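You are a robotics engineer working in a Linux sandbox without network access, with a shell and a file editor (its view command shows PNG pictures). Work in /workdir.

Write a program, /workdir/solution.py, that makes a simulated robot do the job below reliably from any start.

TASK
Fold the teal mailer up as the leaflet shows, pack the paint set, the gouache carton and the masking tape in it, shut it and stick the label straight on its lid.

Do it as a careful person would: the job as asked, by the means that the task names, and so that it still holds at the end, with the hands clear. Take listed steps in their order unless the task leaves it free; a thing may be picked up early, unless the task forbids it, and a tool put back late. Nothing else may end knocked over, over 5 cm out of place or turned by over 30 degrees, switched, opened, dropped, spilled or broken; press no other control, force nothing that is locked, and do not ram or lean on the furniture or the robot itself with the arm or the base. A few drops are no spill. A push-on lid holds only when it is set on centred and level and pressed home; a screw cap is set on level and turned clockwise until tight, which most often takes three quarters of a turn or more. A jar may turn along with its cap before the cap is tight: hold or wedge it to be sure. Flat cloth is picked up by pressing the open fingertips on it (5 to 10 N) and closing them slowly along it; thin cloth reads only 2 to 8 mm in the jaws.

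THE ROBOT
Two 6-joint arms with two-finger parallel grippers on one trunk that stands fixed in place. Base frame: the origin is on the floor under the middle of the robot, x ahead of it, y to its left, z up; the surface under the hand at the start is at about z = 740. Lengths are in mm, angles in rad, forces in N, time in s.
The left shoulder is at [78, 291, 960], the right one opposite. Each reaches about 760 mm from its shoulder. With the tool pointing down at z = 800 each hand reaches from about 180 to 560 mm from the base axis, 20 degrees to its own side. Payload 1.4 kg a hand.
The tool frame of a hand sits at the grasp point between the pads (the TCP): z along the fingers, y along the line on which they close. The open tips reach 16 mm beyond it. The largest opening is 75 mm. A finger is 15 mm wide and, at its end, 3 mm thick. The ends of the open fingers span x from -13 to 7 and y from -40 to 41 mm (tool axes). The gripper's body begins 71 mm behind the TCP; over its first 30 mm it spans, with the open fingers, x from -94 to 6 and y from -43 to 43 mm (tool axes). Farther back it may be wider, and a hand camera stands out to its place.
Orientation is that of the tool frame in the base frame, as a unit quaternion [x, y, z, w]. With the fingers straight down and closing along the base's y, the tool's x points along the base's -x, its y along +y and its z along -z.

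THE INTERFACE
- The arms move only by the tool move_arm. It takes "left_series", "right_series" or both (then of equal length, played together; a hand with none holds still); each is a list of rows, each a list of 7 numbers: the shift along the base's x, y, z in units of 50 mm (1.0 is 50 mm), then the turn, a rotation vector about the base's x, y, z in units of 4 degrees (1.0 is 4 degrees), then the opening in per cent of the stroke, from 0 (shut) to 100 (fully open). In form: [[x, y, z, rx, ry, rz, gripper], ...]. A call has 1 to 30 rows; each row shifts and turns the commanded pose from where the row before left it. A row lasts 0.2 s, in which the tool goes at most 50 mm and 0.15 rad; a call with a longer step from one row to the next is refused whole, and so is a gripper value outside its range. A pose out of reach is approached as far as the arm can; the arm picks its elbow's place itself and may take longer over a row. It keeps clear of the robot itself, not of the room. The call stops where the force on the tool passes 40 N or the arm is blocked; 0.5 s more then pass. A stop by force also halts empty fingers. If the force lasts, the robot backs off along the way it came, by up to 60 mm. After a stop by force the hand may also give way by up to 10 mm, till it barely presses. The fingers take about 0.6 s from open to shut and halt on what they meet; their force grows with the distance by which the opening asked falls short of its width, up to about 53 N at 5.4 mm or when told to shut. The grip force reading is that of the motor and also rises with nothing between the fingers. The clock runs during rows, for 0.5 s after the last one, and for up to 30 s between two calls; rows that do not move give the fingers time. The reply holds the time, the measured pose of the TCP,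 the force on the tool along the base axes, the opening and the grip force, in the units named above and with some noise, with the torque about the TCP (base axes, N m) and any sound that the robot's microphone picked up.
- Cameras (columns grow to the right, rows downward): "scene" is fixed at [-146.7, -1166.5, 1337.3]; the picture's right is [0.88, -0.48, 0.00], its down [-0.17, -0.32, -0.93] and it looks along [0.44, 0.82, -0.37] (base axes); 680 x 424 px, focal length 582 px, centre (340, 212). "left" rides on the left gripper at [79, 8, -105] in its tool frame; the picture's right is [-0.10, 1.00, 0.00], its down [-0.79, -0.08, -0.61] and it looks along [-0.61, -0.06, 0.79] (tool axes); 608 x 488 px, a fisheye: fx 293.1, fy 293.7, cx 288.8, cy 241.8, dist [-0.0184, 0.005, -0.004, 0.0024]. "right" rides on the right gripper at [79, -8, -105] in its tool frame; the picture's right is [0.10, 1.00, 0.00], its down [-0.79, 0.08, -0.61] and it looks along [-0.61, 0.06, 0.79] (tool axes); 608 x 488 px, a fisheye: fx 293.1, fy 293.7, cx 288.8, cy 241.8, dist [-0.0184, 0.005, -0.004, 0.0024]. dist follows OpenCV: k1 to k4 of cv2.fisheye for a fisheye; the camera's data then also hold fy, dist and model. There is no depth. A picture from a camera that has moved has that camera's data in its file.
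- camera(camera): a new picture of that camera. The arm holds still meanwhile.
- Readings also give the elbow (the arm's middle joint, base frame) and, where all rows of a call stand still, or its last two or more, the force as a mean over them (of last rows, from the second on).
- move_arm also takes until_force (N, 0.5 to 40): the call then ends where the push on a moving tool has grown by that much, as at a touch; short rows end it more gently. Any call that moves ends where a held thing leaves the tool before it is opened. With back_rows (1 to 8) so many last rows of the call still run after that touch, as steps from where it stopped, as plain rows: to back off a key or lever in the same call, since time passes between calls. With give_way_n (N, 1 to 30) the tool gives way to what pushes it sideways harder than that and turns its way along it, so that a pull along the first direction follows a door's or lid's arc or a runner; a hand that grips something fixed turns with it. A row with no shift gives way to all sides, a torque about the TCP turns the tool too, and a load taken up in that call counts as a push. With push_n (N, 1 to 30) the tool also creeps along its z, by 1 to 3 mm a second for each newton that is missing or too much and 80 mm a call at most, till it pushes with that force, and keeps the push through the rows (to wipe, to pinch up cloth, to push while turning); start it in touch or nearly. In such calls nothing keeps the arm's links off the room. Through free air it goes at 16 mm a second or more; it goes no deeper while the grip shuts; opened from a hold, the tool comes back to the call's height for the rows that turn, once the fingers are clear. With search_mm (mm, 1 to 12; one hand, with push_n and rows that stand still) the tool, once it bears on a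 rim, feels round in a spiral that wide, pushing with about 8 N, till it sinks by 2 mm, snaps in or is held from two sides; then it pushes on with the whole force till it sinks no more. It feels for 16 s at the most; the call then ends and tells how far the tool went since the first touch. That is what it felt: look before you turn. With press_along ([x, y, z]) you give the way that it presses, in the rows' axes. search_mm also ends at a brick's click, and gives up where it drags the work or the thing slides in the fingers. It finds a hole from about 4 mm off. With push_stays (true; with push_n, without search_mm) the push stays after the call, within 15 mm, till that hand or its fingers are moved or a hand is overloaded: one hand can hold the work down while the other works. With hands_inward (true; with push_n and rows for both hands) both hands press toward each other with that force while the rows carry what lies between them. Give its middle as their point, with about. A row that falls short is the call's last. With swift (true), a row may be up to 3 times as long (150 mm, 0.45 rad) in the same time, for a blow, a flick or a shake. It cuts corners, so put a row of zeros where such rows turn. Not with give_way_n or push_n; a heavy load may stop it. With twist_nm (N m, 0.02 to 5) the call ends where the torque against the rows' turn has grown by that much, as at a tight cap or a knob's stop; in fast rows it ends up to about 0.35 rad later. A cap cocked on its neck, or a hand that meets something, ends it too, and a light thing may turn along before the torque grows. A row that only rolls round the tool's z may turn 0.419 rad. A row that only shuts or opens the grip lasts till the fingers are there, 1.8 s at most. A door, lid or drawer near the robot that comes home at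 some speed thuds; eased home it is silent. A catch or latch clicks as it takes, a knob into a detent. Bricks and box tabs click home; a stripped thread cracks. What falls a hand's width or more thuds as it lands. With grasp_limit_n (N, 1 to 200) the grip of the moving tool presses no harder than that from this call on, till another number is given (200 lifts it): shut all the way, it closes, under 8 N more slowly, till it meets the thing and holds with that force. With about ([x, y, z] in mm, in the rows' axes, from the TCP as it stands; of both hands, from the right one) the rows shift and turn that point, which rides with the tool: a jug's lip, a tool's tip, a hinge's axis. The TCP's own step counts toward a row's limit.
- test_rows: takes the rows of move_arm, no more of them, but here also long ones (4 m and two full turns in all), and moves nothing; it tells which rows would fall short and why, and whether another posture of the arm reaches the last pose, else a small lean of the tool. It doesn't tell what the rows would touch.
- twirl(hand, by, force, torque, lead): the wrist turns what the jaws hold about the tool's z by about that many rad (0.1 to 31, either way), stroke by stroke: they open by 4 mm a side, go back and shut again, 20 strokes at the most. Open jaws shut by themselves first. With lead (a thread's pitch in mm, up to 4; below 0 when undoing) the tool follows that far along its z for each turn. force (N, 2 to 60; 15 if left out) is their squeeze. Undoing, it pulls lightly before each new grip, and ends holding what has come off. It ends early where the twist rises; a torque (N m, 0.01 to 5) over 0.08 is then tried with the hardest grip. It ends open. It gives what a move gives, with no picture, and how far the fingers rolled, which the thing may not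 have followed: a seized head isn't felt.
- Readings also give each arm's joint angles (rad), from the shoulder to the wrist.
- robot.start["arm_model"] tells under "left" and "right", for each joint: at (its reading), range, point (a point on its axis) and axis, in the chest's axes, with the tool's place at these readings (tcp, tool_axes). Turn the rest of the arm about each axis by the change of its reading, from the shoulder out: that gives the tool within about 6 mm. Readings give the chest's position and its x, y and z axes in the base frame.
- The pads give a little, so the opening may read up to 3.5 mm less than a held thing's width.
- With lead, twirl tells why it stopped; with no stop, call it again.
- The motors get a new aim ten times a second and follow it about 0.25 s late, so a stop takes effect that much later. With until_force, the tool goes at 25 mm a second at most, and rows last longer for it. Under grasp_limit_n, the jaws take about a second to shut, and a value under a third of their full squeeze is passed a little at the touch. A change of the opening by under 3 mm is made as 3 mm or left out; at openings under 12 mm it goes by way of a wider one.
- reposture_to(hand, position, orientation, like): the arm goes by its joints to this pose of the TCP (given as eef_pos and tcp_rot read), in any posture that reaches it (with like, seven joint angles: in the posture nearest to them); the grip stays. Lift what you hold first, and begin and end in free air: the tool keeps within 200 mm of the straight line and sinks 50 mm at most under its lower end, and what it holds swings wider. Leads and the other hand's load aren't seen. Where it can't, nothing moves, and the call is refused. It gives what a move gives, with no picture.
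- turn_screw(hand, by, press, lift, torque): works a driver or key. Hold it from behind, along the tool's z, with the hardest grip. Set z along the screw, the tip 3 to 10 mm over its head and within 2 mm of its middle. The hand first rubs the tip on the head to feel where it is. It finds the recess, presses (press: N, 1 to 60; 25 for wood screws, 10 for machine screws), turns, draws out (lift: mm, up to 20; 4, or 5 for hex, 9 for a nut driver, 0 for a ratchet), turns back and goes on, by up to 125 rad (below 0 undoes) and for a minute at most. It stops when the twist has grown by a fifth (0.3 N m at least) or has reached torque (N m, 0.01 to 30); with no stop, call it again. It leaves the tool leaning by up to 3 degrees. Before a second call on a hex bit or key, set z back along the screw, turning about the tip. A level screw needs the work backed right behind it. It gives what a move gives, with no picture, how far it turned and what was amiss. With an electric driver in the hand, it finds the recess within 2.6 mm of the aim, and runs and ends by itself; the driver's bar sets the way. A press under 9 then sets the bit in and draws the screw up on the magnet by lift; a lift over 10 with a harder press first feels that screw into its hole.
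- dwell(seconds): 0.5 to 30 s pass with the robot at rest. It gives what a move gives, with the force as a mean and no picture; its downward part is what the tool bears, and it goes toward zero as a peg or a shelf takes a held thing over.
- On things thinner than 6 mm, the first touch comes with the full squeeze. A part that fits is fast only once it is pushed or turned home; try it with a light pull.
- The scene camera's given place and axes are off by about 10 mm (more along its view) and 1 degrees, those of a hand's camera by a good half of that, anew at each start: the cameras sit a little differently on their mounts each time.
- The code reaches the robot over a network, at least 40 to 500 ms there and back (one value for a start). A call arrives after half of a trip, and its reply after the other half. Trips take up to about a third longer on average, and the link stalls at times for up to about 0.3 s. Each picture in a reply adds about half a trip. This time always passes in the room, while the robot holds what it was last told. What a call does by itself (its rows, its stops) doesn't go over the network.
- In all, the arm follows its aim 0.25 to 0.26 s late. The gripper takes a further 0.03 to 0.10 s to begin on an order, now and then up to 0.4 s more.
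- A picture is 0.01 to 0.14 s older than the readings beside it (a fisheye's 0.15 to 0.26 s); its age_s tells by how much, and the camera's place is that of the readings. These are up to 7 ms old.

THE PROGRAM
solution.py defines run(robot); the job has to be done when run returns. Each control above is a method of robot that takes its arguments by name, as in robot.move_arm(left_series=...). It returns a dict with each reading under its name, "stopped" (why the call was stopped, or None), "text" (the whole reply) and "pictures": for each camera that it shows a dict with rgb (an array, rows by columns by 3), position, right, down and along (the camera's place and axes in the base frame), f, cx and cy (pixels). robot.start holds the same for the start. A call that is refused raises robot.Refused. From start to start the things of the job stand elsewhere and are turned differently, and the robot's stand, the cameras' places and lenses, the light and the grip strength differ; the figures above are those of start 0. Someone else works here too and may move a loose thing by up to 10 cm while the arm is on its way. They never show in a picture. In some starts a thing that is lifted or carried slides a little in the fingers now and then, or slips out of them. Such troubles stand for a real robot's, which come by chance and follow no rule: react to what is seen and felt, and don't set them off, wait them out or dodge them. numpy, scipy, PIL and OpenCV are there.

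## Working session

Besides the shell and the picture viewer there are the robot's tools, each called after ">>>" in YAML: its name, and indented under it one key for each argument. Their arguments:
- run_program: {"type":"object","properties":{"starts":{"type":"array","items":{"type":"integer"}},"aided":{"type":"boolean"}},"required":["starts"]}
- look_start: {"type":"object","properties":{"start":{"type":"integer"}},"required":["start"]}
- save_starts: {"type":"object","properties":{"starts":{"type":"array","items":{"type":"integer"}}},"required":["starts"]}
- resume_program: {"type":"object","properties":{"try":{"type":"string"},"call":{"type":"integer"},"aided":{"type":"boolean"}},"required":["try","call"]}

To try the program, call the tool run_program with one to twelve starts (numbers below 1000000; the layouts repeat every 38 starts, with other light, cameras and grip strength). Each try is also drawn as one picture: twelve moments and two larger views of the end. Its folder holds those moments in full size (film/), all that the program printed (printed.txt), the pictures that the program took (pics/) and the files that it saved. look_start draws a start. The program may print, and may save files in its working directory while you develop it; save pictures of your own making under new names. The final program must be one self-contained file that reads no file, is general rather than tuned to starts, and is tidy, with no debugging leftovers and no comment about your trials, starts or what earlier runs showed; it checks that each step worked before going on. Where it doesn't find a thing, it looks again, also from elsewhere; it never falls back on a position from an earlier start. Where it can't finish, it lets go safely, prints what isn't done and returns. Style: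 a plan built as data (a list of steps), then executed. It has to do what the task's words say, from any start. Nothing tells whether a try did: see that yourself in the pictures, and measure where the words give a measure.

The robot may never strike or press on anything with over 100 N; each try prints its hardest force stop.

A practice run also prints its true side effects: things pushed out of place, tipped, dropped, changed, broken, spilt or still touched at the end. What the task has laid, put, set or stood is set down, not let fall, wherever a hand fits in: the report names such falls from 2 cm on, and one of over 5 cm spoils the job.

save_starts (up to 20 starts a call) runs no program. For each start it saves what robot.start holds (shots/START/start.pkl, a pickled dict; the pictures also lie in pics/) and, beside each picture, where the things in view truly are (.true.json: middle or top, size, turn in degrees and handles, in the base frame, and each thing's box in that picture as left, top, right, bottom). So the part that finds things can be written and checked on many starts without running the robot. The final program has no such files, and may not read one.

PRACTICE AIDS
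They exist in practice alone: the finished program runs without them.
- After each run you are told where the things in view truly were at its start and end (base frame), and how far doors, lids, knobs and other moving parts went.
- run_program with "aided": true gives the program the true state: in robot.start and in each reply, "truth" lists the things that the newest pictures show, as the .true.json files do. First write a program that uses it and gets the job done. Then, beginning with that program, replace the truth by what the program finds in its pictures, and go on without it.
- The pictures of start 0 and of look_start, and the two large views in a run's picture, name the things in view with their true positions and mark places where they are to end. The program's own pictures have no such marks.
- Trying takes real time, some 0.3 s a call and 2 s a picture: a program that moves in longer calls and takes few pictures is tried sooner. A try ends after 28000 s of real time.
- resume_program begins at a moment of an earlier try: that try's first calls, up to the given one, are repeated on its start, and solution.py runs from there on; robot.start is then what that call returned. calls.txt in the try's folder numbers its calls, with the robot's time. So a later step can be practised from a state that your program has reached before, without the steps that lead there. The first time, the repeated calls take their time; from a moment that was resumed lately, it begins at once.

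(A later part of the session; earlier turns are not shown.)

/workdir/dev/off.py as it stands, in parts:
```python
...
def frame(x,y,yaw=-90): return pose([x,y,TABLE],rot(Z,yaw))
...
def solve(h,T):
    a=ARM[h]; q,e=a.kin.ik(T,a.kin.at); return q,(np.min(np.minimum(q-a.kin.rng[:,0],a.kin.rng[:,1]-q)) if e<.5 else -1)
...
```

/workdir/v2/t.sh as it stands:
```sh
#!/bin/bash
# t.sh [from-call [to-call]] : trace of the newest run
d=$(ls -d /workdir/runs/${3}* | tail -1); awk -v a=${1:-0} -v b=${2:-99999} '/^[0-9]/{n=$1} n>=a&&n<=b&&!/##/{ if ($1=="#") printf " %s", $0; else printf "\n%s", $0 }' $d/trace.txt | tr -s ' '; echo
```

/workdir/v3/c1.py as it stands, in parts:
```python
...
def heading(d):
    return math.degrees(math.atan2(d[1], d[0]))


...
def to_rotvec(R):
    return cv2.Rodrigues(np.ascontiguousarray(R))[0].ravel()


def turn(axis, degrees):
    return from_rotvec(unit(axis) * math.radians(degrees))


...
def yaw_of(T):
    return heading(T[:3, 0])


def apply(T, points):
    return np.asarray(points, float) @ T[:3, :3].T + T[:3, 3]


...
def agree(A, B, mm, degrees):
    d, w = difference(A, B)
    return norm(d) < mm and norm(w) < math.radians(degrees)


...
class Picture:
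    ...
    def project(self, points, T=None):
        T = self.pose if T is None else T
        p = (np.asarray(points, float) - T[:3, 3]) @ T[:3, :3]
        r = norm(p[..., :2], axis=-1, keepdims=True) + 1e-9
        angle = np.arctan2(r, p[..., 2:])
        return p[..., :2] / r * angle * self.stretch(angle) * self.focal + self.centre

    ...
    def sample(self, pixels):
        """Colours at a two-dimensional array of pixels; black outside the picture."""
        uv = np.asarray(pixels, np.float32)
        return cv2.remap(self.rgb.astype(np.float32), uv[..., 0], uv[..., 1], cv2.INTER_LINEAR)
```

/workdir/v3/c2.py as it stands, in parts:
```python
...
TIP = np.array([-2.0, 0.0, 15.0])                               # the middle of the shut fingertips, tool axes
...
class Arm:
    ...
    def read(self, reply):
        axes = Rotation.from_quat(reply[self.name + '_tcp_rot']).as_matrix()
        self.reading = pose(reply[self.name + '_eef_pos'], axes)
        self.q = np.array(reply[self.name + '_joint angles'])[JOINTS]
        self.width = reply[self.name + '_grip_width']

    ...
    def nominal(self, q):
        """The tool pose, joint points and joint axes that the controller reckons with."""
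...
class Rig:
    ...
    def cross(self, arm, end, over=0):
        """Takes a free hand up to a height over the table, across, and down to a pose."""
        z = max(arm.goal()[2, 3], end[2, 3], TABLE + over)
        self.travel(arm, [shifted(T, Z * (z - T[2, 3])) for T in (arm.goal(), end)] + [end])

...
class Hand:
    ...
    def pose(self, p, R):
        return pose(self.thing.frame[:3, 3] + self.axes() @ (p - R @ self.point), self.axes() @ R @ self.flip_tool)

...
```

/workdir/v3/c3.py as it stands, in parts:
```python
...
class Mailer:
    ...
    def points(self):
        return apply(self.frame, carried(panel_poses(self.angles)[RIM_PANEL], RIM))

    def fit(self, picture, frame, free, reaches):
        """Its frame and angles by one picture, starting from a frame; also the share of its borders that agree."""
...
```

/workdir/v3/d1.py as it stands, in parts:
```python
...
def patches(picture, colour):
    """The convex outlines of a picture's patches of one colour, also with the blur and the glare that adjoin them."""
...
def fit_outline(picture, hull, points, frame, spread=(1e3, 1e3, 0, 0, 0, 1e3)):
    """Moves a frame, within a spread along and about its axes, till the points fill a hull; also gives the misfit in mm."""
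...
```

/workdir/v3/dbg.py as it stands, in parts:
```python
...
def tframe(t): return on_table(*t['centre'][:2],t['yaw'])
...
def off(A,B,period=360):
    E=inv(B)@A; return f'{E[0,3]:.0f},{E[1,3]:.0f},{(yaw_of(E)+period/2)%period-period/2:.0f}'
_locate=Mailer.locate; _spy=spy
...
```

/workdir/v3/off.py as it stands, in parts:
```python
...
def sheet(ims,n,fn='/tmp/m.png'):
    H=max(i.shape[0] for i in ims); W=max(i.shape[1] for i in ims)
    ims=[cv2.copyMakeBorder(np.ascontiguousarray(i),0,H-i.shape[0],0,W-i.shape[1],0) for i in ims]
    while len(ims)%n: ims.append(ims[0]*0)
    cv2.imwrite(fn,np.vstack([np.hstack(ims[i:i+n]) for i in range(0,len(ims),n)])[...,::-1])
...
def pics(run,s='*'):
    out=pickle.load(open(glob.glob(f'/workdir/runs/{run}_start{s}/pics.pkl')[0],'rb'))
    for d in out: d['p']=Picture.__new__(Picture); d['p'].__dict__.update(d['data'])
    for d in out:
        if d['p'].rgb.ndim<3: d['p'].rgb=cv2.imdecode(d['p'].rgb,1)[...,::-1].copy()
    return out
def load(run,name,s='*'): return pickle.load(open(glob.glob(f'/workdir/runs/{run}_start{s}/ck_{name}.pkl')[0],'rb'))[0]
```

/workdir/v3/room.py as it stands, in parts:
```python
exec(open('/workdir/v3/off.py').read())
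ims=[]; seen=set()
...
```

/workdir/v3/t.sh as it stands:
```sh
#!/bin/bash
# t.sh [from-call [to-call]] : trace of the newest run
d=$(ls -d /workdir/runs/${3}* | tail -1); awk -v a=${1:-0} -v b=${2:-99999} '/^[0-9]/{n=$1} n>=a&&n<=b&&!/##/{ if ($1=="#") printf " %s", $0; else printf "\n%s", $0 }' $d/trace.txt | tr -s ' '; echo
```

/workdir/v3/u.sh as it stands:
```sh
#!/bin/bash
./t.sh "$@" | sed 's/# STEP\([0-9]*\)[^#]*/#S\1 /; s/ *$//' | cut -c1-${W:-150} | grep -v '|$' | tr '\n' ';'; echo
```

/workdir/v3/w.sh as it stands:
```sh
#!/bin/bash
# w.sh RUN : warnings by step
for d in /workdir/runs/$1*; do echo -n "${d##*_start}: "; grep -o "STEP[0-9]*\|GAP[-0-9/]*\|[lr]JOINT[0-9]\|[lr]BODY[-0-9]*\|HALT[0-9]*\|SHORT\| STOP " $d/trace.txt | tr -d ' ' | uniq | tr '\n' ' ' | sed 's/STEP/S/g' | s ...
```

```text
truly, at the end (base frame, mm): label middle [263.0, -335.0, 925.0], turned 1.0 degrees; teal mailer left wall top middle [394.0, 77.0, 797.0], turned to 83.7 degrees (shut 90.0, open 0.0); teal mailer left outer wall middle [394.0, 80.0, 769.0], turned to 89.5 degrees (shut 90.0, open 0.0); teal mailer left lid wing middle [396.0, 67.0, 774.0], turned to 93.8 degrees (shut 90.0, open 0.0); teal mailer left inner wall middle [395.0, 73.0, 770.0], turned to 95.5 degrees (shut 90.0, open 0.0); teal mailer lid middle [406.0, -13.0, 794.0], turned to 91.2 degrees (shut 90.0, open 0.0); teal mailer front wall middle [349.0, -20.0, 769.0], turned to 89.3 degrees (shut 90.0, open 0.0); teal mailer tuck flap middle [352.0, -19.0, 768.0], turned to 88.4 degrees (shut 90.0, open 0.0); teal mailer right wall top middle [416.0, -102.0, 797.0], turned to 80.7 degrees (shut 90.0, open 0.0); teal mailer right outer wall middle [417.0, -106.0, 769.0], turned to 89.6 degrees (shut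 90.0, open 0.0); teal mailer right inner wall middle [416.0, -99.0, 771.0], turned to 98.4 degrees (shut 90.0, open 0.0); sienna watercolour pan middle [443.0, -558.0, 752.0], turned -91.0 degrees; rose watercolour pan middle [443.0, -604.0, 752.0], turned -90.0 degrees; lime watercolour pan middle [507.0, -557.0, 752.0], turned -84.0 degrees; label feeder middle [625.0, -313.0, 777.0], turned -96.0 degrees; grey watercolour pan middle [507.0, -605.0, 752.0], turned -93.0 degrees
truly, parts that move: teal mailer right front ear turns from 90 (shut) to 0 (open) degrees: -0 at the start, -76.6 to 172 on the way, 89.5 at the end; teal mailer front wall turns from 90 (shut) to 0 (open) degrees: 0 at the start, 0 to 160.6 on the way, 89.3 at the end; teal mailer right outer wall turns from 90 (shut) to 0 (open) degrees: -0 at the start, -0.4 to 90.5 on the way, 89.6 at the end; teal mailer right wall top turns from 90 (shut) to 0 (open) degrees: 0 at the start, 0 to 98.9 on the way, 80.7 at the end; teal mailer right inner wall turns from 90 (shut) to 0 (open) degrees: 0 at the start, 0 to 107.7 on the way, 98.4 at the end; teal mailer left front ear turns from 90 (shut) to 0 (open) degrees: -0 at the start, -76.6 to 172 on the way, 89.5 at the end; teal mailer right back ear turns from 90 (shut) to 0 (open) degrees: 0 at the start, -1.9 to 160.1 on the way, 89.5 at the end; teal mailer left inner wall turns from 90 (shut) to 0 (open) degrees: 0 at the start, 0 to 109.4 on the way, 95.5 at the end
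0@0 1@41 2@54 3@66x5 4@130 5@163 6@201 7@214 8@233 9@252 10@295x0 11@295 12@327x0 13@327 14@339 15@366 16@391 17@418 18@436 19@451 20@466 stick the label on: stopped in row 1 (right hand): the force on the tool passed its limit at 40 N (the readings are from after the stop); the commanded pose is now the measured one
stick the label on: not to be seen: label
21@505x3 FAILED stick the label on
END 583 t1299 FEr=90 fr=89 Or=90 Tr=81 Ir=98 FEl=90 BEr=90 Il=96 Tl=84 ba=91 Ol=90 BEl=90 Wr=97 li=91 Wl=94 fl=88 @=(405,-13,741,-83,0) paint=-32,-10,-1,z13,t0 gouac=3,41,0,z14,t0 maski=40,-11,16,z12,t0 label=302,-180,84,z185,t90

start 3: the program ran to its end; ended at 1583 s after 622 calls; force stops 0; side effects: none; picture: runs/149_start3/film.png
truly, at the start (base frame, mm): teal mailer middle [418.0, -197.0, 741.0], turned -114.0 degrees; paint set middle [330.0, 216.0, 750.0], turned -89.0 degrees; teal mailer inside top [422.0, -199.0, 743.0], turned -114.0 degrees; gouache carton middle [460.0, 110.0, 751.0], turned 21.0 degrees; masking tape middle [255.0, -8.0, 749.0], turned 12.0 degrees; label middle [401.0, -458.0, 815.0], turned -108.0 degrees; teal mailer right front ear middle [297.0, -270.0, 741.0], turned to -0.0 degrees (shut 90.0, open 0.0); teal mailer front wall middle [341.0, -164.0, 741.0], turned to 0.0 degrees (shut 90.0, open 0.0); teal mailer right outer wall middle [370.0, -308.0, 741.0], turned to -0.0 degrees (shut 90.0, open 0.0); teal mailer right wall top middle [358.0, -337.0, 741.0], turned to 0.0 degrees (shut 90.0, open 0.0); teal mailer left front ear middle [388.0, -59.0, 741.0], turned to -0.0 degrees (shut 90.0, open 0.0); teal mailer right inner wall middle [345.0, -364.0, 741.0], turned to 0.0 degrees (shut 90.0,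 open 0.0); teal mailer right back ear middle [448.0, -336.0, 741.0], turned to 0.0 degrees (shut 90.0, open 0.0); teal mailer back wall middle [495.0, -231.0, 741.0], turned to -0.0 degrees (shut 90.0, open 0.0); teal mailer left inner wall middle [491.0, -30.0, 741.0], turned to 0.0 degrees (shut 90.0, open 0.0); teal mailer left wall top middle [479.0, -58.0, 741.0], turned to 0.0 degrees (shut 90.0, open 0.0)
truly, at the end (base frame, mm): teal mailer middle [315.0, 26.0, 741.0], turned -106.0 degrees; paint set middle [325.0, 64.0, 753.0], turned -107.0 degrees; gouache carton middle [357.0, 26.0, 754.0], turned -106.0 degrees; masking tape middle [298.0, -5.0, 752.0], turned -1.0 degrees; label middle [401.0, -458.0, 815.0], turned -108.0 degrees; teal mailer right lid wing middle [293.0, -52.0, 820.0], turned to 91.6 degrees (shut 90.0, open 0.0); teal mailer right wall top middle [290.0, -60.0, 797.0], turned to 82.6 degrees (shut 90.0, open 0.0); teal mailer right outer wall middle [289.0, -63.0, 769.0], turned to 89.5 degrees (shut 90.0, open 0.0); teal mailer tuck flap middle [268.0, 40.0, 865.0], turned to 57.9 degrees (shut 90.0, open 0.0); teal mailer lid middle [329.0, 22.0, 834.0], turned to 45.9 degrees (shut 90.0, open 0.0); teal mailer back wall middle [369.0, 11.0, 769.0], turned to 91.3 degrees (shut 90.0, open 0.0); teal mailer left lid wing middle [337.0, 102.0, 820.0], turned to 99.7 degrees (shut 90.0, open 0.0); teal mailer front wall middle [261.0, 42.0, 769.0], turned to 90.2 degrees (shut 90.0, open 0.0); teal mailer left wall top middle [340.0, 113.0, 797.0], turned to 83.0 degrees (shut 90.0, open 0.0); teal mailer left outer wall middle [341.0, 116.0, 769.0], turned to 89.5 degrees (shut 90.0, open 0.0); teal mailer left inner wall middle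 [339.0, 110.0, 770.0], turned to 96.2 degrees (shut 90.0, open 0.0)
truly, parts that move: teal mailer right front ear turns from 90 (shut) to 0 (open) degrees: -0 at the start, -77.5 to 172 on the way, 89.5 at the end; teal mailer front wall turns from 90 (shut) to 0 (open) degrees: 0 at the start, 0 to 160.8 on the way, 90.2 at the end; teal mailer right outer wall turns from 90 (shut) to 0 (open) degrees: -0 at the start, -1.1 to 90.5 on the way, 89.5 at the end; teal mailer right wall top turns from 90 (shut) to 0 (open) degrees: 0 at the start, 0 to 98.7 on the way, 82.6 at the end; teal mailer left front ear turns from 90 (shut) to 0 (open) degrees: -0 at the start, -77.5 to 172 on the way, 89.5 at the end; teal mailer right inner wall turns from 90 (shut) to 0 (open) degrees: 0 at the start, 0 to 99.6 on the way, 96.6 at the end; teal mailer right back ear turns from 90 (shut) to 0 (open) degrees: 0 at the start, -1.4 to 158.6 on the way, 89.5 at the end; teal mailer back wall turns from 90 (shut) to 0 (open) degrees: -0 at the start, -0 to 135 on the way, 91.3 at the end
0@0 1@41 2@54x3 3@90x5 raise the front wall: the pad slid off the edge
4@159x2 5@214 6@250 7@263 8@282 9@301 10@343x0 11@343 12@375x0 13@375 14@387 15@412 16@439 17@466 18@484 19@499 shut the lid: the left arm is held back by the robot itself
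20@514x3 FAILED shut the lid
END 622 t1582 FEr=90 fr=90 Or=90 Tr=83 FEl=90 Ir=97 BEr=90 ba=91 Il=96 Tl=83 Wr=92 Ol=90 BEl=90 Wl=100 li=46 fl=58 @=(315,26,741,-106,0) paint=-39,-1,-1,z13,t0 gouac=-12,40,0,z14,t0 maski=34,-8,-75,z12,t0 label=442,216,-2,z75,t0
```

```bash
cd /workdir/v3; ./w.sh 149; cd ../runs; for s in 1 5 7 22 25 33 4 6; do echo -n "$s: "; sed -n '/STEP21/,/STEP22/p' 149_start$s/trace.txt | grep "LAB\|SPY" | sed 's/ *# //' | tr '\n' ';'; grep -o "label=.*" 149_start$s/trace.txt; done; sed -n '/STEP21/,$p' 149_start26/trace.txt | cut -c1-110 | head -40 | tr '\n' ';'
```

```text
1: S5 GAP34/9 GAP34/4 GAP34/3 GAP34/8 S8 lBODY1 S11 lBODY1 S16 lBODY-2 lBODY-6 S22 

10: S5 SHORT GAP34/4 STOP SHORT GAP34/7 SHORT GAP34/-5 SHORT GAP34/-6 SHORT GAP34/7 SHORT GAP34/-5 SHORT GAP34/-6 SHORT 

22: S8 lBODY3 S11 lBODY1 S16 lBODY1 lBODY-3 S22 

25: S5 GAP34/6 GAP34/9 S16 lBODY1 lBODY-4 S22 

26: S5 GAP34/2 GAP34/-2 SHORT GAP34/2 GAP34/7 S7 rBODY2 S16 lBODY1 GAP24/7 GAP28/9 GAP22/9 S20 GAP19/7 GAP19/3 GAP18/-0 GAP18/-3 S21 STOP 

3: S5 GAP34/7 GAP34/5 S7 rBODY2 S11 lBODY0 S16 lBODY3 lBODY-1 S20 GAP22/10 GAP22/4 GAP19/5 GAP19/9 GAP19/8 GAP19/7 GAP19/6 GAP18/4 GAP18/5 lBODY-16 lBODY-21 lBODY-11 lBODY-23 lBODY4 GAP19/10 GAP19/8 GAP19/6 GAP19/5 GAP18/6 GAP18/5 lBODY-11 lBODY-32 STOP lBODY-26 lBODY-22 

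33: S2 lBODY-5 lBODY-6 STOP lBODY-4 lBODY-5 lBODY-6 lBODY-7 lBODY-6 S5 GAP34/8 SHORT S7 rBODY-23 rBODY-17 S8 lBODY-19 STOP lBODY-21 SHORT lBODY-21 lBODY3 lBODY-15 lBODY-9 S9 HALT5 rBODY-3 rBODY4 S11 lBODY-23 SHORT lBODY2 lBODY-23 SHORT lBODY2 S16 lBODY-5 lBODY5 S17 STOP S22 

4: S5 SHORT GAP34/3 SHORT GAP34/1 SHORT S7 rBODY4 S9 STOP S11 HALT3 lBODY-4 SHORT S22 

5: S5 GAP34/6 GAP34/-2 SHORT GAP34/-2 GAP34/5 S16 lBODY-1 S22 

6: S5 SHORT GAP34/1 STOP GAP34/4 SHORT GAP34/-1 SHORT GAP34/-7 SHORT GAP34/5 GAP34/3 GAP34/1 GAP34/-1 SHORT GAP34/-2 SHORT GAP34/1 GAP34/4 S8 lBODY1 S11 lBODY-1 S16 lBODY-4 lBODY-5 lBODY4 lBODY5 S20 GAP18/10 GAP18/7 S21 HALT6 S22 

7: S5 GAP36/9 GAP34/-2 SHORT GAP34/0 SHORT GAP35/3 GAP35/7 S7 rBODY-7 rBODY-0 S8 lBODY4 S9 HALT3 rBODY3 S11 lBODY0 S16 lBODY5 S21 rBODY-1 S22 

8: S2 lBODY5 lBODY4 lBODY5 S3 rBODY4 rBODY-32 SHORT rBODY-20 STOP rBODY-33 rBODY4 rBODY-31 SHORT rBODY-20 STOP rBODY-31 rBODY4 rBODY-31 SHORT rBODY-20 STOP rBODY-32 rBODY4 rBODY-31 SHORT rBODY-20 STOP rBODY-33 rBODY4 rBODY-31 SHORT rBODY-20 STOP rBODY-33 rBODY4 rBODY-31 SHORT rBODY-20 STOP rBODY-33 rBODY4 rBODY-31 SHORT rBODY-20 STOP rBODY-32 rBODY4 rBODY-31 SHORT rBODY-20 STOP rBODY-32 

1: SPY label -0,2,-0;LAB 1,5,-3 true 4,1,-2,z96,t40;LAB -3,-6,0 true 3,-5,1,z95,t40;LAB 2,2,0 true 6,0,1,z94,t40;LAB 3,-2,-4 true 5,0,-3,z72,t12;LAB -0,-1,-0 true 0,2,0,z71,t10;label=-0,-1,-1,z56,t2
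5: SPY label 2,1,-0;LAB -4,8,-1 true -1,4,0,z93,t39;LAB -2,-5,0 true 5,-4,1,z93,t40;LAB -0,1,1 true 5,1,1,z93,t40;LAB 3,-4,-4 true 6,1,-3,z71,t9;LAB 1,1,-1 true 5,1,-3,z71,t9;label=6,-0,-3,z57,t2
7: SPY label 1,3,0;LAB 3,8,-0 true 6,5,0,z97,t40;LAB -5,-5,1 true 3,-4,1,z94,t40;LAB 1,2,-1 true 7,1,0,z95,t40;LAB 4,-3,-4 true 7,2,-4,z71,t12;LAB -1,-2,-1 true 1,3,0,z70,t8;label=1,2,0,z56,t2
22: SPY label 1,-1,-1;LAB -1,9,-1 true 3,4,-1,z96,t40;LAB -4,-6,-1 true 2,-5,1,z94,t40;LAB 2,1,1 true 6,0,2,z96,t40;LAB 0,0,0 true 7,0,-1,z68,t7;label=8,0,-1,z56,t2
25: SPY label -1,1,0;LAB 0,3,-0 true 4,2,1,z90,t40;LAB -1,1,0 true 4,1,1,z94,t40;LAB 1,-3,-3 true 4,1,-2,z71,t9;LAB 0,-2,-2 true 4,1,-2,z71,t9;label=4,-1,-3,z56,t2
33: SPY label 1,3,1;LAB 1,3,-5 true 5,1,-2,z95,t40;LAB -3,0,1 true 3,-1,3,z95,t40;LAB 1,-0,-0 true 7,-2,2,z95,t40;LAB 1,-4,-3 true 6,-2,-2,z72,t12;LAB 2,-0,-0 true 3,3,1,z71,t11;label=4,2,0,z56,t2
4: SPY label 1,3,-0;LAB 4,9,-7 true 8,7,-5,z89,t41;LAB -4,-2,0 true 2,-2,2,z90,t41;LAB -0,1,0 true 5,0,2,z89,t41;LAB 2,-4,-3 true 5,1,-3,z71,t8;LAB 0,1,-0 true 6,2,-3,z71,t8;label=6,1,-2,z56,t2
6: SPY label -3,18,0;SPY label -1,16,-0;LAB 0,0,0 true 2,-9,-1,z96,t40;LAB 1,-12,-4 true 3,-9,-4,z72,t10;LAB 0,0,0 true 3,-9,-3,z72,t10;label=3,-10,-4,z56,t2
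   # STEP21 stick the label on FEr=90 fr=89 Or=90 Tr=81 Ir=98 FEl=90 BEr=90 Il=96 Tl=84 ba=91 Ol=90 BEl=90 Wr=;   # SEE 3,3,0;   # ACT 21 stick_label;508 R 366,141,150 e1,1,-4 w0 |  314,136,-12,z75,t0;   # SPY label -2,18,-0;510 R 328,95,97 e1,2,-0 w44 |  314,136,-12,z75,t0;511 R 332,127,81 e-2,3,0 w44 |  314,136,-12,z75,t0;512 R 331,122,77 e0,0,0 w10 |  STOP stopped in row 1 (right hand): the force on the tool passed its limit at 4;513 L -197,-28,201 e1,0,1 w0 |  315,137,-12,z80,t0;514 L -198,-28,201 e0,-1,-0 w0 |  315,137,-12,z80,t0;515 L -198,-28,201 e0,-1,-0 w0 |  315,137,-12,z80,t0;516 L -355,-89,205 e-1,-0,-0 w0 |  315,137,-12,z80,t0;518 R 331,121,76 e-0,-1,0 w5 |  315,138,-12,z82,t0;519 R 332,124,75 e0,2,-0 w30 |  315,136,-12,z75,t0;520 R 343,76,100 e2,1,-4 w30 |  315,136,-12,z75,t0;521 R 302,-169,204 e1,3,-1 w30 |  315,136,-12,z75,t0;523 L -190,-27,201 e-0,0,-0 w0 |  315,136,-12,z75,t0;   # SEE 4,2,-0;   # ACT 21 stick_label;525 R 366,168,161 e-1,2,3 w0 |  315,136,-12,z75,t0;   # SPY label -4,18,-0;527 R 325,95,97 e-0,-1,-0 w44 |  315,136,-12,z75,t0;528 R 331,127,81 e-1,1,1 w44 |  315,136,-12,z75,t0;529 R 329,122,75 e-2,-4,-5 w5 |  315,138,-12,z82,t0;530 R 332,119,76 e0,-8,-31 w5 |  314,136,-13,z82,t0;531 R 329,119,76 e-3,-8,-5 w4 |  314,136,-13,z82,t0;532 R 328,122,81 e-3,-4,1 w20 |  314,135,-13,z80,t0;533 R 330,126,80 e-2,-0,-1 w20 |  314,135,-13,z80,t0;534 R 327,121,76 e-4,-5,-4 w6 |  314,136,-13,z82,t0;535 R 330,125,104 e-2,-2,-3 w0 |  316,140,-11,z96,t29;536 R 329,126,139 e-3,-0,-2 w0 |  316,142,-16,z131,t28;   # SEE 4,1,-0;538 R 26,-19,112 e0,-2,-2 w0 |  10,-7,-4,z103,t33;539 L -64,-9,187 e1,1,2 w0 |  10,-8,-4,z102,t33;   # SEE 2,3,-0;   # LAB 0,-0,0 true 10,-8,-4,z102,t33;541 R 27,-24,73 e-1,-1,1 w0 | li=90 fl=90 10,-10,-4,z70,t32;   # SEE 2,3,-0;   # LAB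 0,0,0 true 10,-10,-4,z70,t32;543 L -50,17,108 e0,-1,-2 w0 | li=89 10,-10,-4,z70,t32;
```

```bash
cd /workdir/v3 && cat > /tmp/t.py <<'EOF'
exec(open('/workdir/v3/off.py').read())
ims=[]
for run,s in ((149,6),(149,26),(145,0)):
    P=pics(run,s); job=load(run,'21.0',s); c=int([l.split()[1] for l in open(f'/workdir/runs/{run}_start{s}/cks.txt') if l.startswith('21.0')][0])
    d=[d for d in P if d['call']>c and d['arm']=='right'][0]; pic=d['p']
    _spy(job,job.label,pic); im=pic.rgb.copy()
    for h in patches(pic,'white'): cv2.polylines(im,[np.int32(h)],True,(0,255,0))
    cv2.polylines(im,[np.int32(pic.project(apply(job.label.frame,job.label.points[:24])))],True,(255,0,0)); ims.append(im[40:400,100:500])
    print(s,off(job.label.frame,job.gauge@tframe(d['things']['label'])),d['things']['label'])
sheet(ims,3)
EOF
python3 /tmp/t.py
```

```text
6 -1,2,0 {'name': 'label', 'centre': [486.0, -448.0, 815.0], 'size': [80.0, 66.0, 0.0], 'yaw': -98.0, 'tilt': 0, 'foot_top_z': [815.0, 816.0]}
26 1,2,179 {'name': 'label', 'centre': [578.0, -307.0, 815.0], 'size': [80.0, 66.0, 0.0], 'yaw': -95.0, 'tilt': 0, 'foot_top_z': [815.0, 816.0]}
0 2,-1,-0 {'name': 'label', 'centre': [513.0, -452.0, 815.0], 'size': [80.0, 66.0, 0.0], 'yaw': -80.0, 'tilt': 0, 'foot_top_z': [815.0, 816.0]}
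```

View /tmp/m.png

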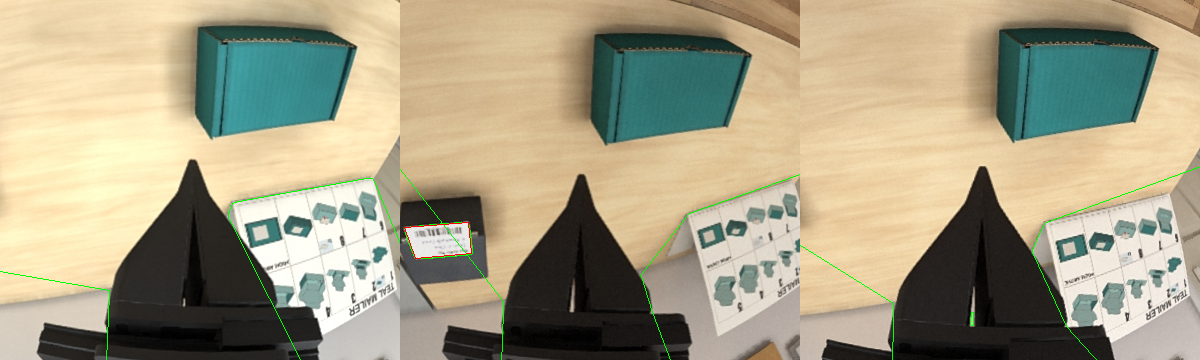

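```bash
cd /workdir/v3 && sed -i "s/d\['call'\]>c and/d['call']>c+3 and/" /tmp/t.py && python3 /tmp/t.py | cut -c1-20
```

```text
6 -3,18,0 {'name': '
26 -2,18,-0 {'name':
0 12,11,-0 {'name': 
```

View /tmp/m.png

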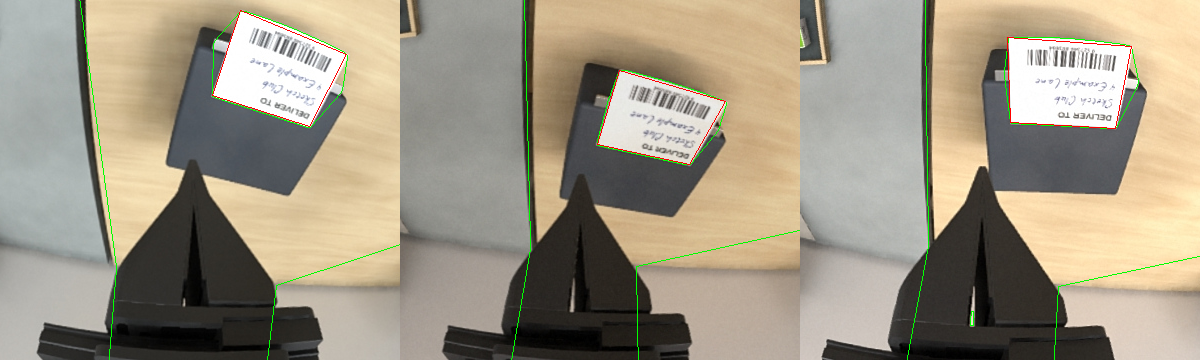

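```bash
cd /workdir/v3 && ls ../runs/149_start26/ ../runs/149_start26/pics | tail -22 | tr '\n' ' '; cat > /tmp/t.py <<'EOF'
exec(open('/workdir/v3/off.py').read())
np.set_printoptions(precision=2)
for run,s in ((149,6),(149,26),(145,0),(149,1),(149,5),(149,33)):
    P=pics(run,s); job=load(run,'21.0',s); c=int([l.split()[1] for l in open(f'/workdir/runs/{run}_start{s}/cks.txt') if l.startswith('21.0')][0])
    d=[d for d in P if d['call']>c+3 and d['arm']=='right'][0]; a=job.rig.right
    T=d['tools']['right'][0]; lim=a.limits; a.limits=lim+[[-1],[1]]; q,e=a.solve(T,a.rest); N,pts,ax=a.nominal(q)
    places = np.array([pts[1:3].mean(0), pts[2:4].mean(0), pts[4], apply(N, [-35, 0, -110])])
    weights = np.array([12, 12, 4.4, 11]) * (np.array([1, 2, 3, 5]) >= np.arange(6)[:, None])
    moments = (np.cross(weights @ places - weights.sum(1)[:, None] * pts, -Z)*ax).sum(1)
    print(s,d['call'],q,T[:3,3].round(),T[:3,2],moments.round(),(N@a.given_mount)[:3,3])
print(lim)
EOF
python3 /tmp/t.py
```

```text
595_left.json 595_left.png 597_left.json 597_left.png 615_left.json 615_left.png 618_right.json 618_right.png 620_right.json 620_right.png 622_right.json 622_right.png 624_right.json 624_right.png 626_right.json 626_right.png 628_right.json 628_right.png 630_right.json 630_right.png 640_left.json 640_left.png 6 618 [-0.38  1.09  0.38  1.43  1.59 -0.39] [ 523. -493.  917.] [ 0.15 -0.06 -0.99] [    0. 13416.  5590.   494.   -49.    11.] [ 427.02 -506.44 1008.92]
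26 509 [-0.11  1.17  0.28  1.38  1.55 -0.07] [ 585. -355.  904.] [ 0.23 -0.03 -0.97] [    0. 13795.  5664.   615.     6.     0.] [ 481.31 -364.63  985.41]
0 534 [-0.38  1.09  0.39  1.36  1.59 -0.4 ] [ 544. -501.  915.] [ 0.2  -0.08 -0.98] [    0. 13530.  5707.   594.   -46.    13.] [ 436.19 -511.8  1003.31]
1 536 [-0.09  1.1   0.43  1.3   1.54 -0.11] [ 589. -350.  907.] [ 0.31 -0.03 -0.95] [    0. 13669.  5801.   615.     6.     1.] [ 480.95 -360.68  983.75]
5 505 [-0.22  1.04  0.47  1.52  1.55 -0.25] [ 516. -410.  919.] [ 0.1  -0.03 -0.99] [    0. 13058.  5434.   265.   -14.     1.] [ 431.04 -421.8  1018.85]
33 567 [-0.03  0.91  0.75  1.5   1.58 -0.01] [ 493. -319.  919.] [ 0.  0. -1.] [    0. 12352.  5385.    48.    -8.     1.] [ 412.96 -323.41 1027.32]
[[-2.58 -1.54  0.03 -1.54  0.03 -2.06]
 [ 3.02  2.06  3.05  1.54  3.11  2.06]]
```

```bash
cd /workdir/runs; python3 - <<'EOF'
import json,glob,numpy as np
for d,p in (('149_start26',[481.31,-364.63,985.41]),('149_start6',[427.02,-506.44,1008.92]),('145_start0',[436.19,-511.8,1003.31]),('149_start1',[480.95,-360.68,983.75])):
    L=[(round(np.linalg.norm(np.array(json.load(open(f))['position'])-p),1),f[-14:],json.load(open(f))['position']) for f in glob.glob(d+'/pics/*_right.json')]
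    print(sorted(L)[:2])
EOF
sed -n 505,512p 149_start26/calls.txt | cut -c1-200; ls 149_start26 | grep -v ck_
```

```text
[(np.float64(1.7), '563_right.json', [480.2, -364.6, 986.7]), (np.float64(14.8), '618_right.json', [495.1, -359.3, 985.6])]
[(np.float64(1.0), '674_right.json', [427.5, -506.6, 1009.8]), (np.float64(5.2), '708_right.json', [429.6, -504.1, 1005.1])]
[(np.float64(1.1), '592_right.json', [435.1, -511.7, 1003.6]), (np.float64(245.8), '114_right.json', [300.9, -308.9, 1033.9])]
[(np.float64(1.1), '590_right.json', [480.0, -360.8, 983.3]), (np.float64(149.2), '053_right.json', [443.4, -222.4, 942.0])]
505 1127.7 s move_arm
506 1127.8 s camera
507 1128.3 s camera
508 1132.4 s move_arm
509 1132.5 s camera
510 1137.8 s move_arm
511 1139.8 s move_arm
512 1141.2 s move_arm
calls.txt
cks.txt
film
film.png
pics
pics.pkl
printed.txt
solution.py
trace.txt
```

```bash
cd /workdir/v3 && cat ../runs/149_start26/pics/563_right.json | tr -d ' \n' | cut -c1-400; cat > /tmp/t.py <<'EOF'
exec(open('/workdir/v3/off.py').read())
ims=[]
P=pics(149,26)
G=np.stack([*np.mgrid[400:820,-600:-200],np.full((420,400),740)],-1)
for d in P:
    if d['call'] in (506,507,509,526) and d['arm']=='right':
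        pic=d['p']; im=np.uint8(pic.sample(pic.project(apply(d['gauge'],G)))); im[::50]=im[::50]//2; im[:,::50]=im[:,::50]//2; ims.append(im); print(d['call'],pic.pose[:3,3],d['things']['label feeder'])
sheet(ims,3)
EOF
python3 /tmp/t.py
```

```text
{"position":[480.2,-364.6,986.7],"right":[-0.0593,0.9978,-0.0319],"down":[0.5631,0.0598,0.8243],"along":[0.8242,0.031,-0.5654],"f":293.1,"cx":288.8,"cy":241.8,"fy":293.7,"dist":[-0.0184,0.005,-0.004,0.0024],"model":"fisheye","age_s":0.228}
506 [ 279.9 -231.  1039.9] {'name': 'label feeder', 'centre': [628.0, -312.0, 777.0], 'size': [120.0, 118.0, 75.0], 'yaw': -95.0, 'tilt': 0, 'foot_top_z': [740.0, 815.0]}
509 [ 475.8 -359.7  990.6] {'name': 'label feeder', 'centre': [628.0, -312.0, 777.0], 'size': [120.0, 118.0, 75.0], 'yaw': -95.0, 'tilt': 0, 'foot_top_z': [740.0, 815.0]}
526 [ 490.  -356.9  988.6] {'name': 'label feeder', 'centre': [628.0, -312.0, 777.0], 'size': [120.0, 118.0, 75.0], 'yaw': -95.0, 'tilt': 0, 'foot_top_z': [740.0, 815.0]}
```

View /tmp/m.png

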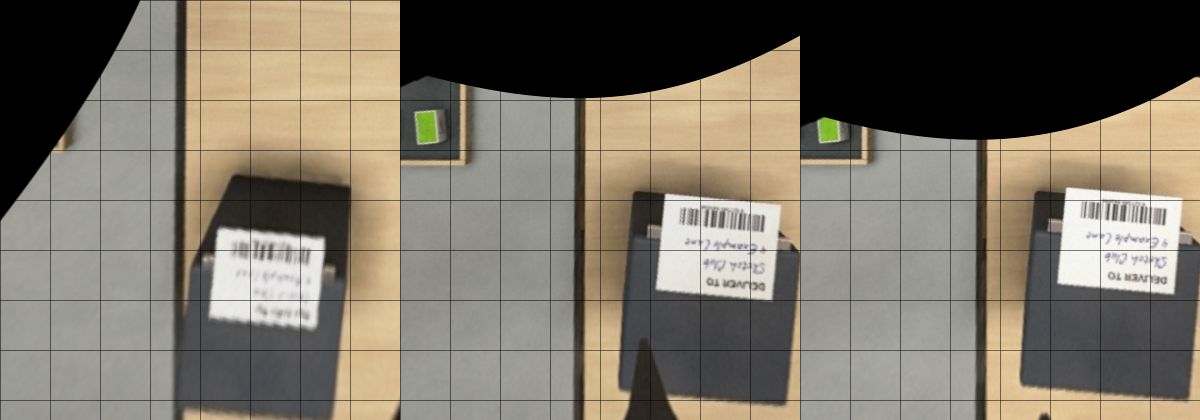

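```bash
cd /workdir/v3 && cat c4.py && cat > /tmp/t.py <<'EOF'
exec(open('/workdir/v3/off.py').read())
for f in sorted(glob.glob('/workdir/runs/14[59]_start*/ck_1.0.pkl')):
    j=pickle.load(open(f,'rb'))[0]; p=np.array([400,0,740.])
    print(f.split('/')[-2].replace('_start',':'),(apply(j.gauge,p)-p)[:2].round(),round(yaw_of(j.gauge),1),*[a.fit[1:4] for a in j.rig.arms],*[a.fit[6:9] for a in j.rig.arms])
EOF
python3 /tmp/t.py
```

```text
# ---------------------------------------------------------------- calibration

FIT_SPREAD = np.array([1.5, 2, 2, 4, 3, 3, 30, 30, 30, 0.5, 1, 0.5, 4, 4, 4, 1.5, 1.5, 1.5])

# Views of the blank: the hand's aim, then its place outward, inward and up from the blank's middle.
SURVEY_VIEWS = [
    ((0, 0, 180), (-60, -30, 250)), ((0, 0, 180), (-70, 0, 170)), ((0, 0, 180), (-120, -30, 120)),
    ((40, 35, 220), (0, 0, 110)), ((70, 40, 150), (-20, 20, 110)), ((0, 15, 110), (-20, 30, 110)),
    ((-70, 35, 200), (-30, 0, 110)), ((0, 20, 260), (-20, -30, 110)), ((50, 45, 290), (-10, 0, 110)),
    ((0, 30, 180), (30, 0, 100)),
]


class Survey:
    """Fits the kinematics of both arms to views of the blank, which may have been moved between them."""

    def __init__(self, rig):
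        self.arms, self.views, self.frames = rig.arms, [], []
        self.first = [(arm.q, arm.reading[:3, 3]) for arm in self.arms]

    def count(self, arm):
        return sum(view[0] is arm for view in self.views)

    def add(self, arm, camera, frame, moved):
        """Takes in a view; camera is its pose in the blank's frame. Gives the blank's frame."""
        if moved or not self.frames:
            self.frames.append(frame)
        self.views.append((arm, arm.loaded(), camera, len(self.frames) - 1, arm.target + arm.trim - arm.q))
        x = np.concatenate([arm.fit for arm in self.arms] + [np.zeros(3 * len(self.frames))])
        self.frames = self.adopt(least_squares(self.misfit, x, loss='soft_l1', f_scale=2, max_nfev=12).x)
        return self.frames[-1]

    def adopt(self, x):
        for arm, fit in zip(self.arms, x[:36].reshape(2, 18)):
            arm.adopt(fit)
        return [nudged(F, [a, b, 0, 0, 0, c]) for F, (a, b, c) in zip(self.frames, x[36:].reshape(-1, 3))]

    def misfit(self, x):
        frames, out = self.adopt(x), [x[:36] / np.tile(FIT_SPREAD, 2), x[36:] / 100]
        for arm, q, camera, k, _ in self.views:
            d, w = difference(arm.actual(q)[0], frames[k] @ camera @ inv(arm.mount))
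            out += [d / 0.8, w * 330]
        out += [(arm.actual(q)[0][:3, 3] - p) / 10 for arm, (q, p) in zip(self.arms, self.first)]
        return np.concatenate(out)

    def trim(self, arm):
        """Makes up for the steady part of the joints' lag behind their commands."""
        views = [view for view in self.views if view[0] is arm][1:]
        jacobians = [arm.actual(view[1])[1] * np.repeat([1, 100], 3)[:, None] for view in views]
        normal = sum(J.T @ J for J in jacobians) + 100 ** 2 * np.eye(6)
        arm.trim = np.linalg.solve(normal, sum(J.T @ J @ view[4] for J, view in zip(jacobians, views)))
145:0 [-1.  5.] 0.8 [-0.7 -0.2 -1.5] [-1.3  0.   3.8] [-9.2  0.1  0.1] [19.6  1.  -3.7]
145:1 [-0. -4.] 0.3 [-0.7 -0.6  1.3] [-1.6  0.7 -0.8] [ 7.  -2.9 -3. ] [ 2.  -0.5 -3.4]
145:10 [0. 1.] -0.3 [-1.3  0.7  4.7] [-1.  -0.3  0.6] [24.1  2.2 -1.8] [ 2.3 -2.  -4.4]
145:13 [-1.  1.] 0.1 [-0.5 -0.4  1.5] [-0.8  0.  -0.3] [6.7 2.2 0.1] [ 1.7 -0.7 -0.2]
145:22 [-0. -2.] 0.7 [-0.4 -0.4  1.3] [-1.9  0.3 -2.2] [ 4.7 -4.4  1.8] [-5.1 -3.7 -1.6]
145:25 [-1. -5.] 0.0 [-0.1 -1.   3.7] [-1.1 -0.1 -0.6] [10.5 -4.6 -3.3] [-1.8 -5.  -1.1]
145:33 [ 2. -1.] 0.3 [-0.7  0.2  1.8] [-1.2  0.5 -1.4] [ 9.9 -3.5 -0.4] [ 1.6 -1.9 -1.4]
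145:7 [-0. -0.] -0.6 [-1.1  0.3  2.1] [-0.7  0.1  2.3] [12.2  3.5 -2.8] [10.7  2.6 -2.7]
149:1 [ 0. -4.] 0.4 [-0.8 -0.4  1.2] [-1.6  0.5 -0.7] [ 7.1 -3.  -2.2] [ 1.6 -0.2 -3.8]
149:10 [-0.  1.] -0.3 [-1.2  0.6  4.9] [-1.1  0.1  0.2] [24.8  2.3 -3.4] [ 2.8 -1.3 -3.4]
149:22 [-0. -2.] 0.7 [-0.4 -0.6  1.5] [-1.8  0.2 -2.1] [ 4.8 -4.   0.1] [-5.4 -3.7 -2.4]
149:25 [-1. -5.] 0.1 [-0.3 -0.8  3.6] [-1.1 -0.2 -0.4] [10.6 -4.5 -3.7] [-1.9 -5.2 -2.2]
149:26 [-4.  4.] 0.2 [-1.2  0.4 -2.2] [-1.2  0.3  3.3] [-7.5  3.8  3.9] [14.5  7.9 -1. ]
149:3 [-3. -1.] 0.8 [-0.6 -0.8  1.3] [-1.2  0.3  0.4] [ 1.3 -3.3 -2.4] [ 4.2 -2.1 -0.8]
149:33 [ 2. -1.] 0.3 [-0.3 -0.   1.7] [-0.9 -0.1 -1.2] [ 9.1 -3.   1.1] [ 0.4 -3.2 -1.7]
149:4 [-0.  3.] 0.2 [-1.2 -0.  -0.6] [-0.3 -0.5  1.6] [-1.3  1.7 -2. ] [ 8.5 -0.1 -1.8]
149:5 [1. 0.] -0.7 [-0.6 -0.2 -2. ] [-1.2  0.2 -0.6] [-2.6  4.9  1.2] [-2.3  6.3 -0.2]
149:6 [-4.  7.] -0.2 [-0.5 -0.1  3.9] [-1.8  1.   3.3] [15.1  9.2 -5.7] [15.6 10.4 -2. ]
149:7 [-0. -0.] -0.6 [-1.1  0.6  1.9] [-1.1  0.3  2.2] [12.6  3.2 -2.1] [11.   2.7 -2.3]
149:8 [-0.  1.] -0.1 [-0.2 -0.6 -0. ] [-1.1 -0.2  2.8] [0.9 4.2 1.2] [10.6  2.8 -5.9]
```

```bash
cd /workdir/v3; W=110 ./u.sh 543 556 149_start26; echo; W=120 ./u.sh 514 575 149_start3
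```

```text
;543 L -50,17,108 e0,-1,-2 w0 | li=89 10,-10,-4,z70,t32;544 L -24,18,67 e-0,0,7 f0,0,-6 w0 | li=91 fl=89 10,-10,-4,z70,t32;545 L -0,21,66 e-0,-1,7 f0,0,-6 w0 | 10,-10,-3,z70,t32;546 R 27,-25,74 e-1,-2,-0 w10 | 10,-14,-4,z68,t15;547 R 44,-63,98 e-0,-1,-0 w10 | 26,-56,1,z81,t34;548 R 54,-87,112 e-1,-2,-2 w10 | 37,-80,1,z94,t35;549 R 302,-169,206 e-1,-0,1 w10 | @=(405,-13,741,-83,0) 305,-183,81,z185,t90;550 L -0,-21,65 e-0,-1,6 f0,0,-8 w0 | fl=88 305,-183,83,z185,t90;551 L 25,19,66 e-1,-1,7 f0,0,-6 w0 | 305,-183,83,z185,t90;552 L 25,-21,65 e-1,-1,6 f0,0,-6 w0 | 305,-183,83,z185,t90;553 L -1,-0,66 e-1,-0,6 f0,0,-6 w0 | 306,-182,83,z185,t90;554 L -28,21,66 e-2,1,7 f0,0,-6 w0 | 306,-182,83,z185,t90;555 L -26,-20,65 e-0,-0,6 f0,0,-6 w0 | 305,-182,83,z185,t90;556 L -0,-29,67 e-0,1,7 f0,0,-12 w0 | 305,-182,83,z185,t90;

;517 L -229,-20,48 e1,-0,0 w49 | # SEE -3,1,0;522 L 43,-13,11 e2,-1,1 w56 !fr | li=-34 @=(401,1,741,-82,0);524 L -231,-21,107 e-1,-1,-1 w56 | # SEE -2,2,0 # SPY maski 6,1,-0 #S20 # SEE -2,2,0 # ACT 20 shut_lid;532 L 11,-63,43 e1,-1,1 w0 | @=(402,1,741,-81,0);533 R 20,19,124 e-0,8,5 f0,-1,-1 w0 !li,fl | li=31 fr=90 @=(402,0,741,-82,0);534 R 17,23,118 e-3,16,11 w0 | ba=91 li=30;535 R 17,18,113 e-3,11,6 f-0,-1,-1 w0 | li=36;536 R 18,13,109 e-2,6,2 f-0,-2,-2 w0 | li=41 @=(401,0,741,-82,0);537 R 20,7,105 e-0,-1,-2 f0,-2,-2 w0 | li=48 @=(401,-1,741,-83,0);538 R 20,-1,99 e0,-2,0 f0,-2,-1 w0 | li=56 @=(401,-2,741,-83,0);541 L 10,-58,95 e0,-1,2 w0 R 19,6,101 e-1,7,4 w0 | li=51 fl=100;542 L 10,-58,92 e0,-1,-0 f1,1,-1 w0 R 19,5,100 e-1,6,3 f-0,-0,-0 w0 | li=52;543 L 10,-58,92 e0,-1,-0 f1,1,-2 w0 R 19,4,99 e-1,5,2 f-0,-1,-1 w0 | li=53;544 L 10,-58,91 e0,-1,-1 f1,2,-2 w0 R 19,4,99 e-1,5,2 f0,-1,-1 w0 | li=54 fl=101;545 L 12,-54,82 e2,-5,-1 f1,1,-1 w0 R 21,-2,95 e1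,0,1 f0,-2,-1 w0 | li=60 fl=110;546 L 12,-52,83 e2,-3,-0 f1,2,-2 w0 R 21,-2,96 e1,0,1 f0,-2,-1 w0 | fl=112;547 L 11,-51,82 e1,-1,-1 f0,3,-2 w0 R 20,-2,96 e-0,-0,1 f-0,-1,-1 w0 | fl=114;548 L 8,-52,72 e-2,-2,-2 f0,2,-1 w0 R 20,-6,89 e0,-0,-0 f-0,-1,-2 w0 | li=66 fl=116;549 L 8,-51,73 e-2,-1,-1 f0,3,-1 w0 R 20,-6,89 e0,-0,-0 f-0,-1,-2 w0 | fl=118;550 L 8,-51,66 e-2,1,-2 f1,3,-1 w0 R 20,-8,85 e-0,0,2 f-0,-1,-2 w0 | li=70;551 L 6,-53,63 e-4,1,-2 f0,2,-0 w0 R 19,-9,80 e-1,1,3 f-0,-1,-2 w0 | li=75 fl=116 @=(401,-1,741,-84,0);552 L 6,-54,62 e-4,0,-3 f0,2,0 w0 R 19,-9,79 e-1,2,2 f-1,-1,-3 w0 | li=76 fl=115;553 L 9,-56,63 e-1,-2,-2 f0,1,1 w0 R 19,-10,77 e-1,0,0 f-1,-1,-3 w0 | li=77 fl=113;554 L 8,-55,63 e-2,-1,-2 f0,2,1 w0 R 19,-10,78 e-1,1,1 f-1,-1,-3 w0 | li=78 fl=112;555 L 10,-80,74 e-0,-1,1 w0 | fl=100;557 R 18,-12,63 e-2,11,5 f-0,-0,-3 w0 | li=91 fl=89 fr=89;563 R 179,-54,201 e0,-1,-1 w0 | 262,28,-28,z75,t0 # SEE -0,1,0 #S21 # SEE 3,2,1 # ACT 21 stick_label;566 R 323,49,164 e-0,1,-1 w0 | 262,28,-28,z75,t0 # SPY label 1,3,1;568 R 262,-36,100 e0,-3,-3 w44 | 262,28,-28,z75,t0;569 R 276,-8,81 e1,0,-1 w44 | 262,28,-28,z75,t0;570 R 274,-7,84 e-1,0,2 w0 | 263,30,-28,z84,t0;571 R 274,-9,109 e-2,-1,1 w0 | 262,28,-30,z97,t30;572 R 275,-9,142 e-1,-2,0 w0 | 263,24,-31,z125,t42 # SEE 3,2,1;574 R 27,-18,112 e1,-2,-2 w0 | 5,1,-2,z95,t40;575 L -64,-11,190 e1,-1,5 w0 | 5,1,-2,z95,t40 # SEE 2,1,1 # LAB 1,3,-5 true 5,1,-2,z95,t40;
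```

```bash
cd /workdir/v3 && cat t.sh; cat > /tmp/t.py <<'EOF'
exec(open('/workdir/v3/off.py').read())
ims=[]
for s in (6,26,5,4):
    P=pics(149,s); job=load(149,'21.0',s)
    D=[d for d in P if d['arm']=='left' and 'label' in d['things'] and abs(d['things']['label']['centre'][1])<60 and d['things']['label']['centre'][2]>803]
    for d in (D[0],D[-1]):
            pic=d['p']; m=job.mailer; m.frame=d['frame']; _locate(m,pic,())
            tip=apply(inv(m.frame)@d['tools']['right'][0],TIP); hover=tip[2]>95
            pinch=np.array([26,-23,0.]); wanted=m.frame@pose([26,-17 if hover else -22,tip[2]],turn(X,-33 if hover else -13))
            H=patches(pic,'white')
            fits=[(*fit_outline(pic,h,job.label.points-pinch,wanted,(15,15,0,6,6,15)),h) for h in H]
            seen,mis,h=min(fits,key=lambda fit: fit[1] + 9 * (not agree(fit[0], wanted, 35, 35)))
            E=inv(m.frame)@seen
            print(s,tip,E[:3,3],round(heading(E[:3,0]+np.cross(E[:3,1],Z)),1),np.degrees(to_rotvec(E[:3,:3])),round(mis,2),off(tframe(d['things']['label']),tframe(d['F']),180))
            im=pic.rgb.copy(); cv2.polylines(im,[np.int32(h)],True,(0,0,255))
            cv2.polylines(im,[np.int32(pic.project(apply(seen,job.label.points[:24]-pinch)))],True,(255,0,0)); ims.append(im[40:270,80:380])
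sheet(ims,4)
EOF
python3 /tmp/t.py
```

```text
#!/bin/bash
# t.sh [from-call [to-call]] : trace of the newest run
d=$(ls -d /workdir/runs/${3}* | tail -1); awk -v a=${1:-0} -v b=${2:-99999} '/^[0-9]/{n=$1} n>=a&&n<=b&&!/##/{ if ($1=="#") printf " %s", $0; else printf "\n%s", $0 }' $d/trace.txt | tr -s ' '; echo
6 [ 28.6 -19.4 112.9] [ 21.9 -29.1 120.8] -2.9 [-35.7  -7.4  -2.8] 2.86 2,-9,-1
6 [ 28.4 -22.5  76.8] [ 21.7 -36.9  80.2] -4.6 [ 0.2 -4.2 -4.6] 3.51 3,-9,-3
26 [ 28.1 -20.2 111.6] [ 30.7 -25.3 117. ] -0.7 [-28.4  -7.4  -0.6] 3.13 10,-8,-4
26 [ 26.8 -24.4  73.5] [ 31.4 -33.2  76.1] -3.7 [-15.8  -3.1  -3.7] 3.12 10,-10,-4
5 [ 24.9 -18.5 113.6] [ 21.8  -8.8 108.3] -0.7 [-39.2  -9.7  -0.7] 1.11 -1,4,0
5 [ 31.9 -25.2  78.2] [ 26.5 -21.5  78.1] -1.2 [-8.7 -9.3 -1.2] 2.22 5,1,-3
4 [ 28.  -19.  111.5] [ 27.9 -10.  106.9] -6.9 [-38.2  -8.8  -6.6] 1.42 8,7,-5
4 [ 30.9 -25.5  79.6] [ 26.4 -21.   79.4] -0.2 [ -8.6 -10.9  -0.2] 2.24 6,2,-3
```

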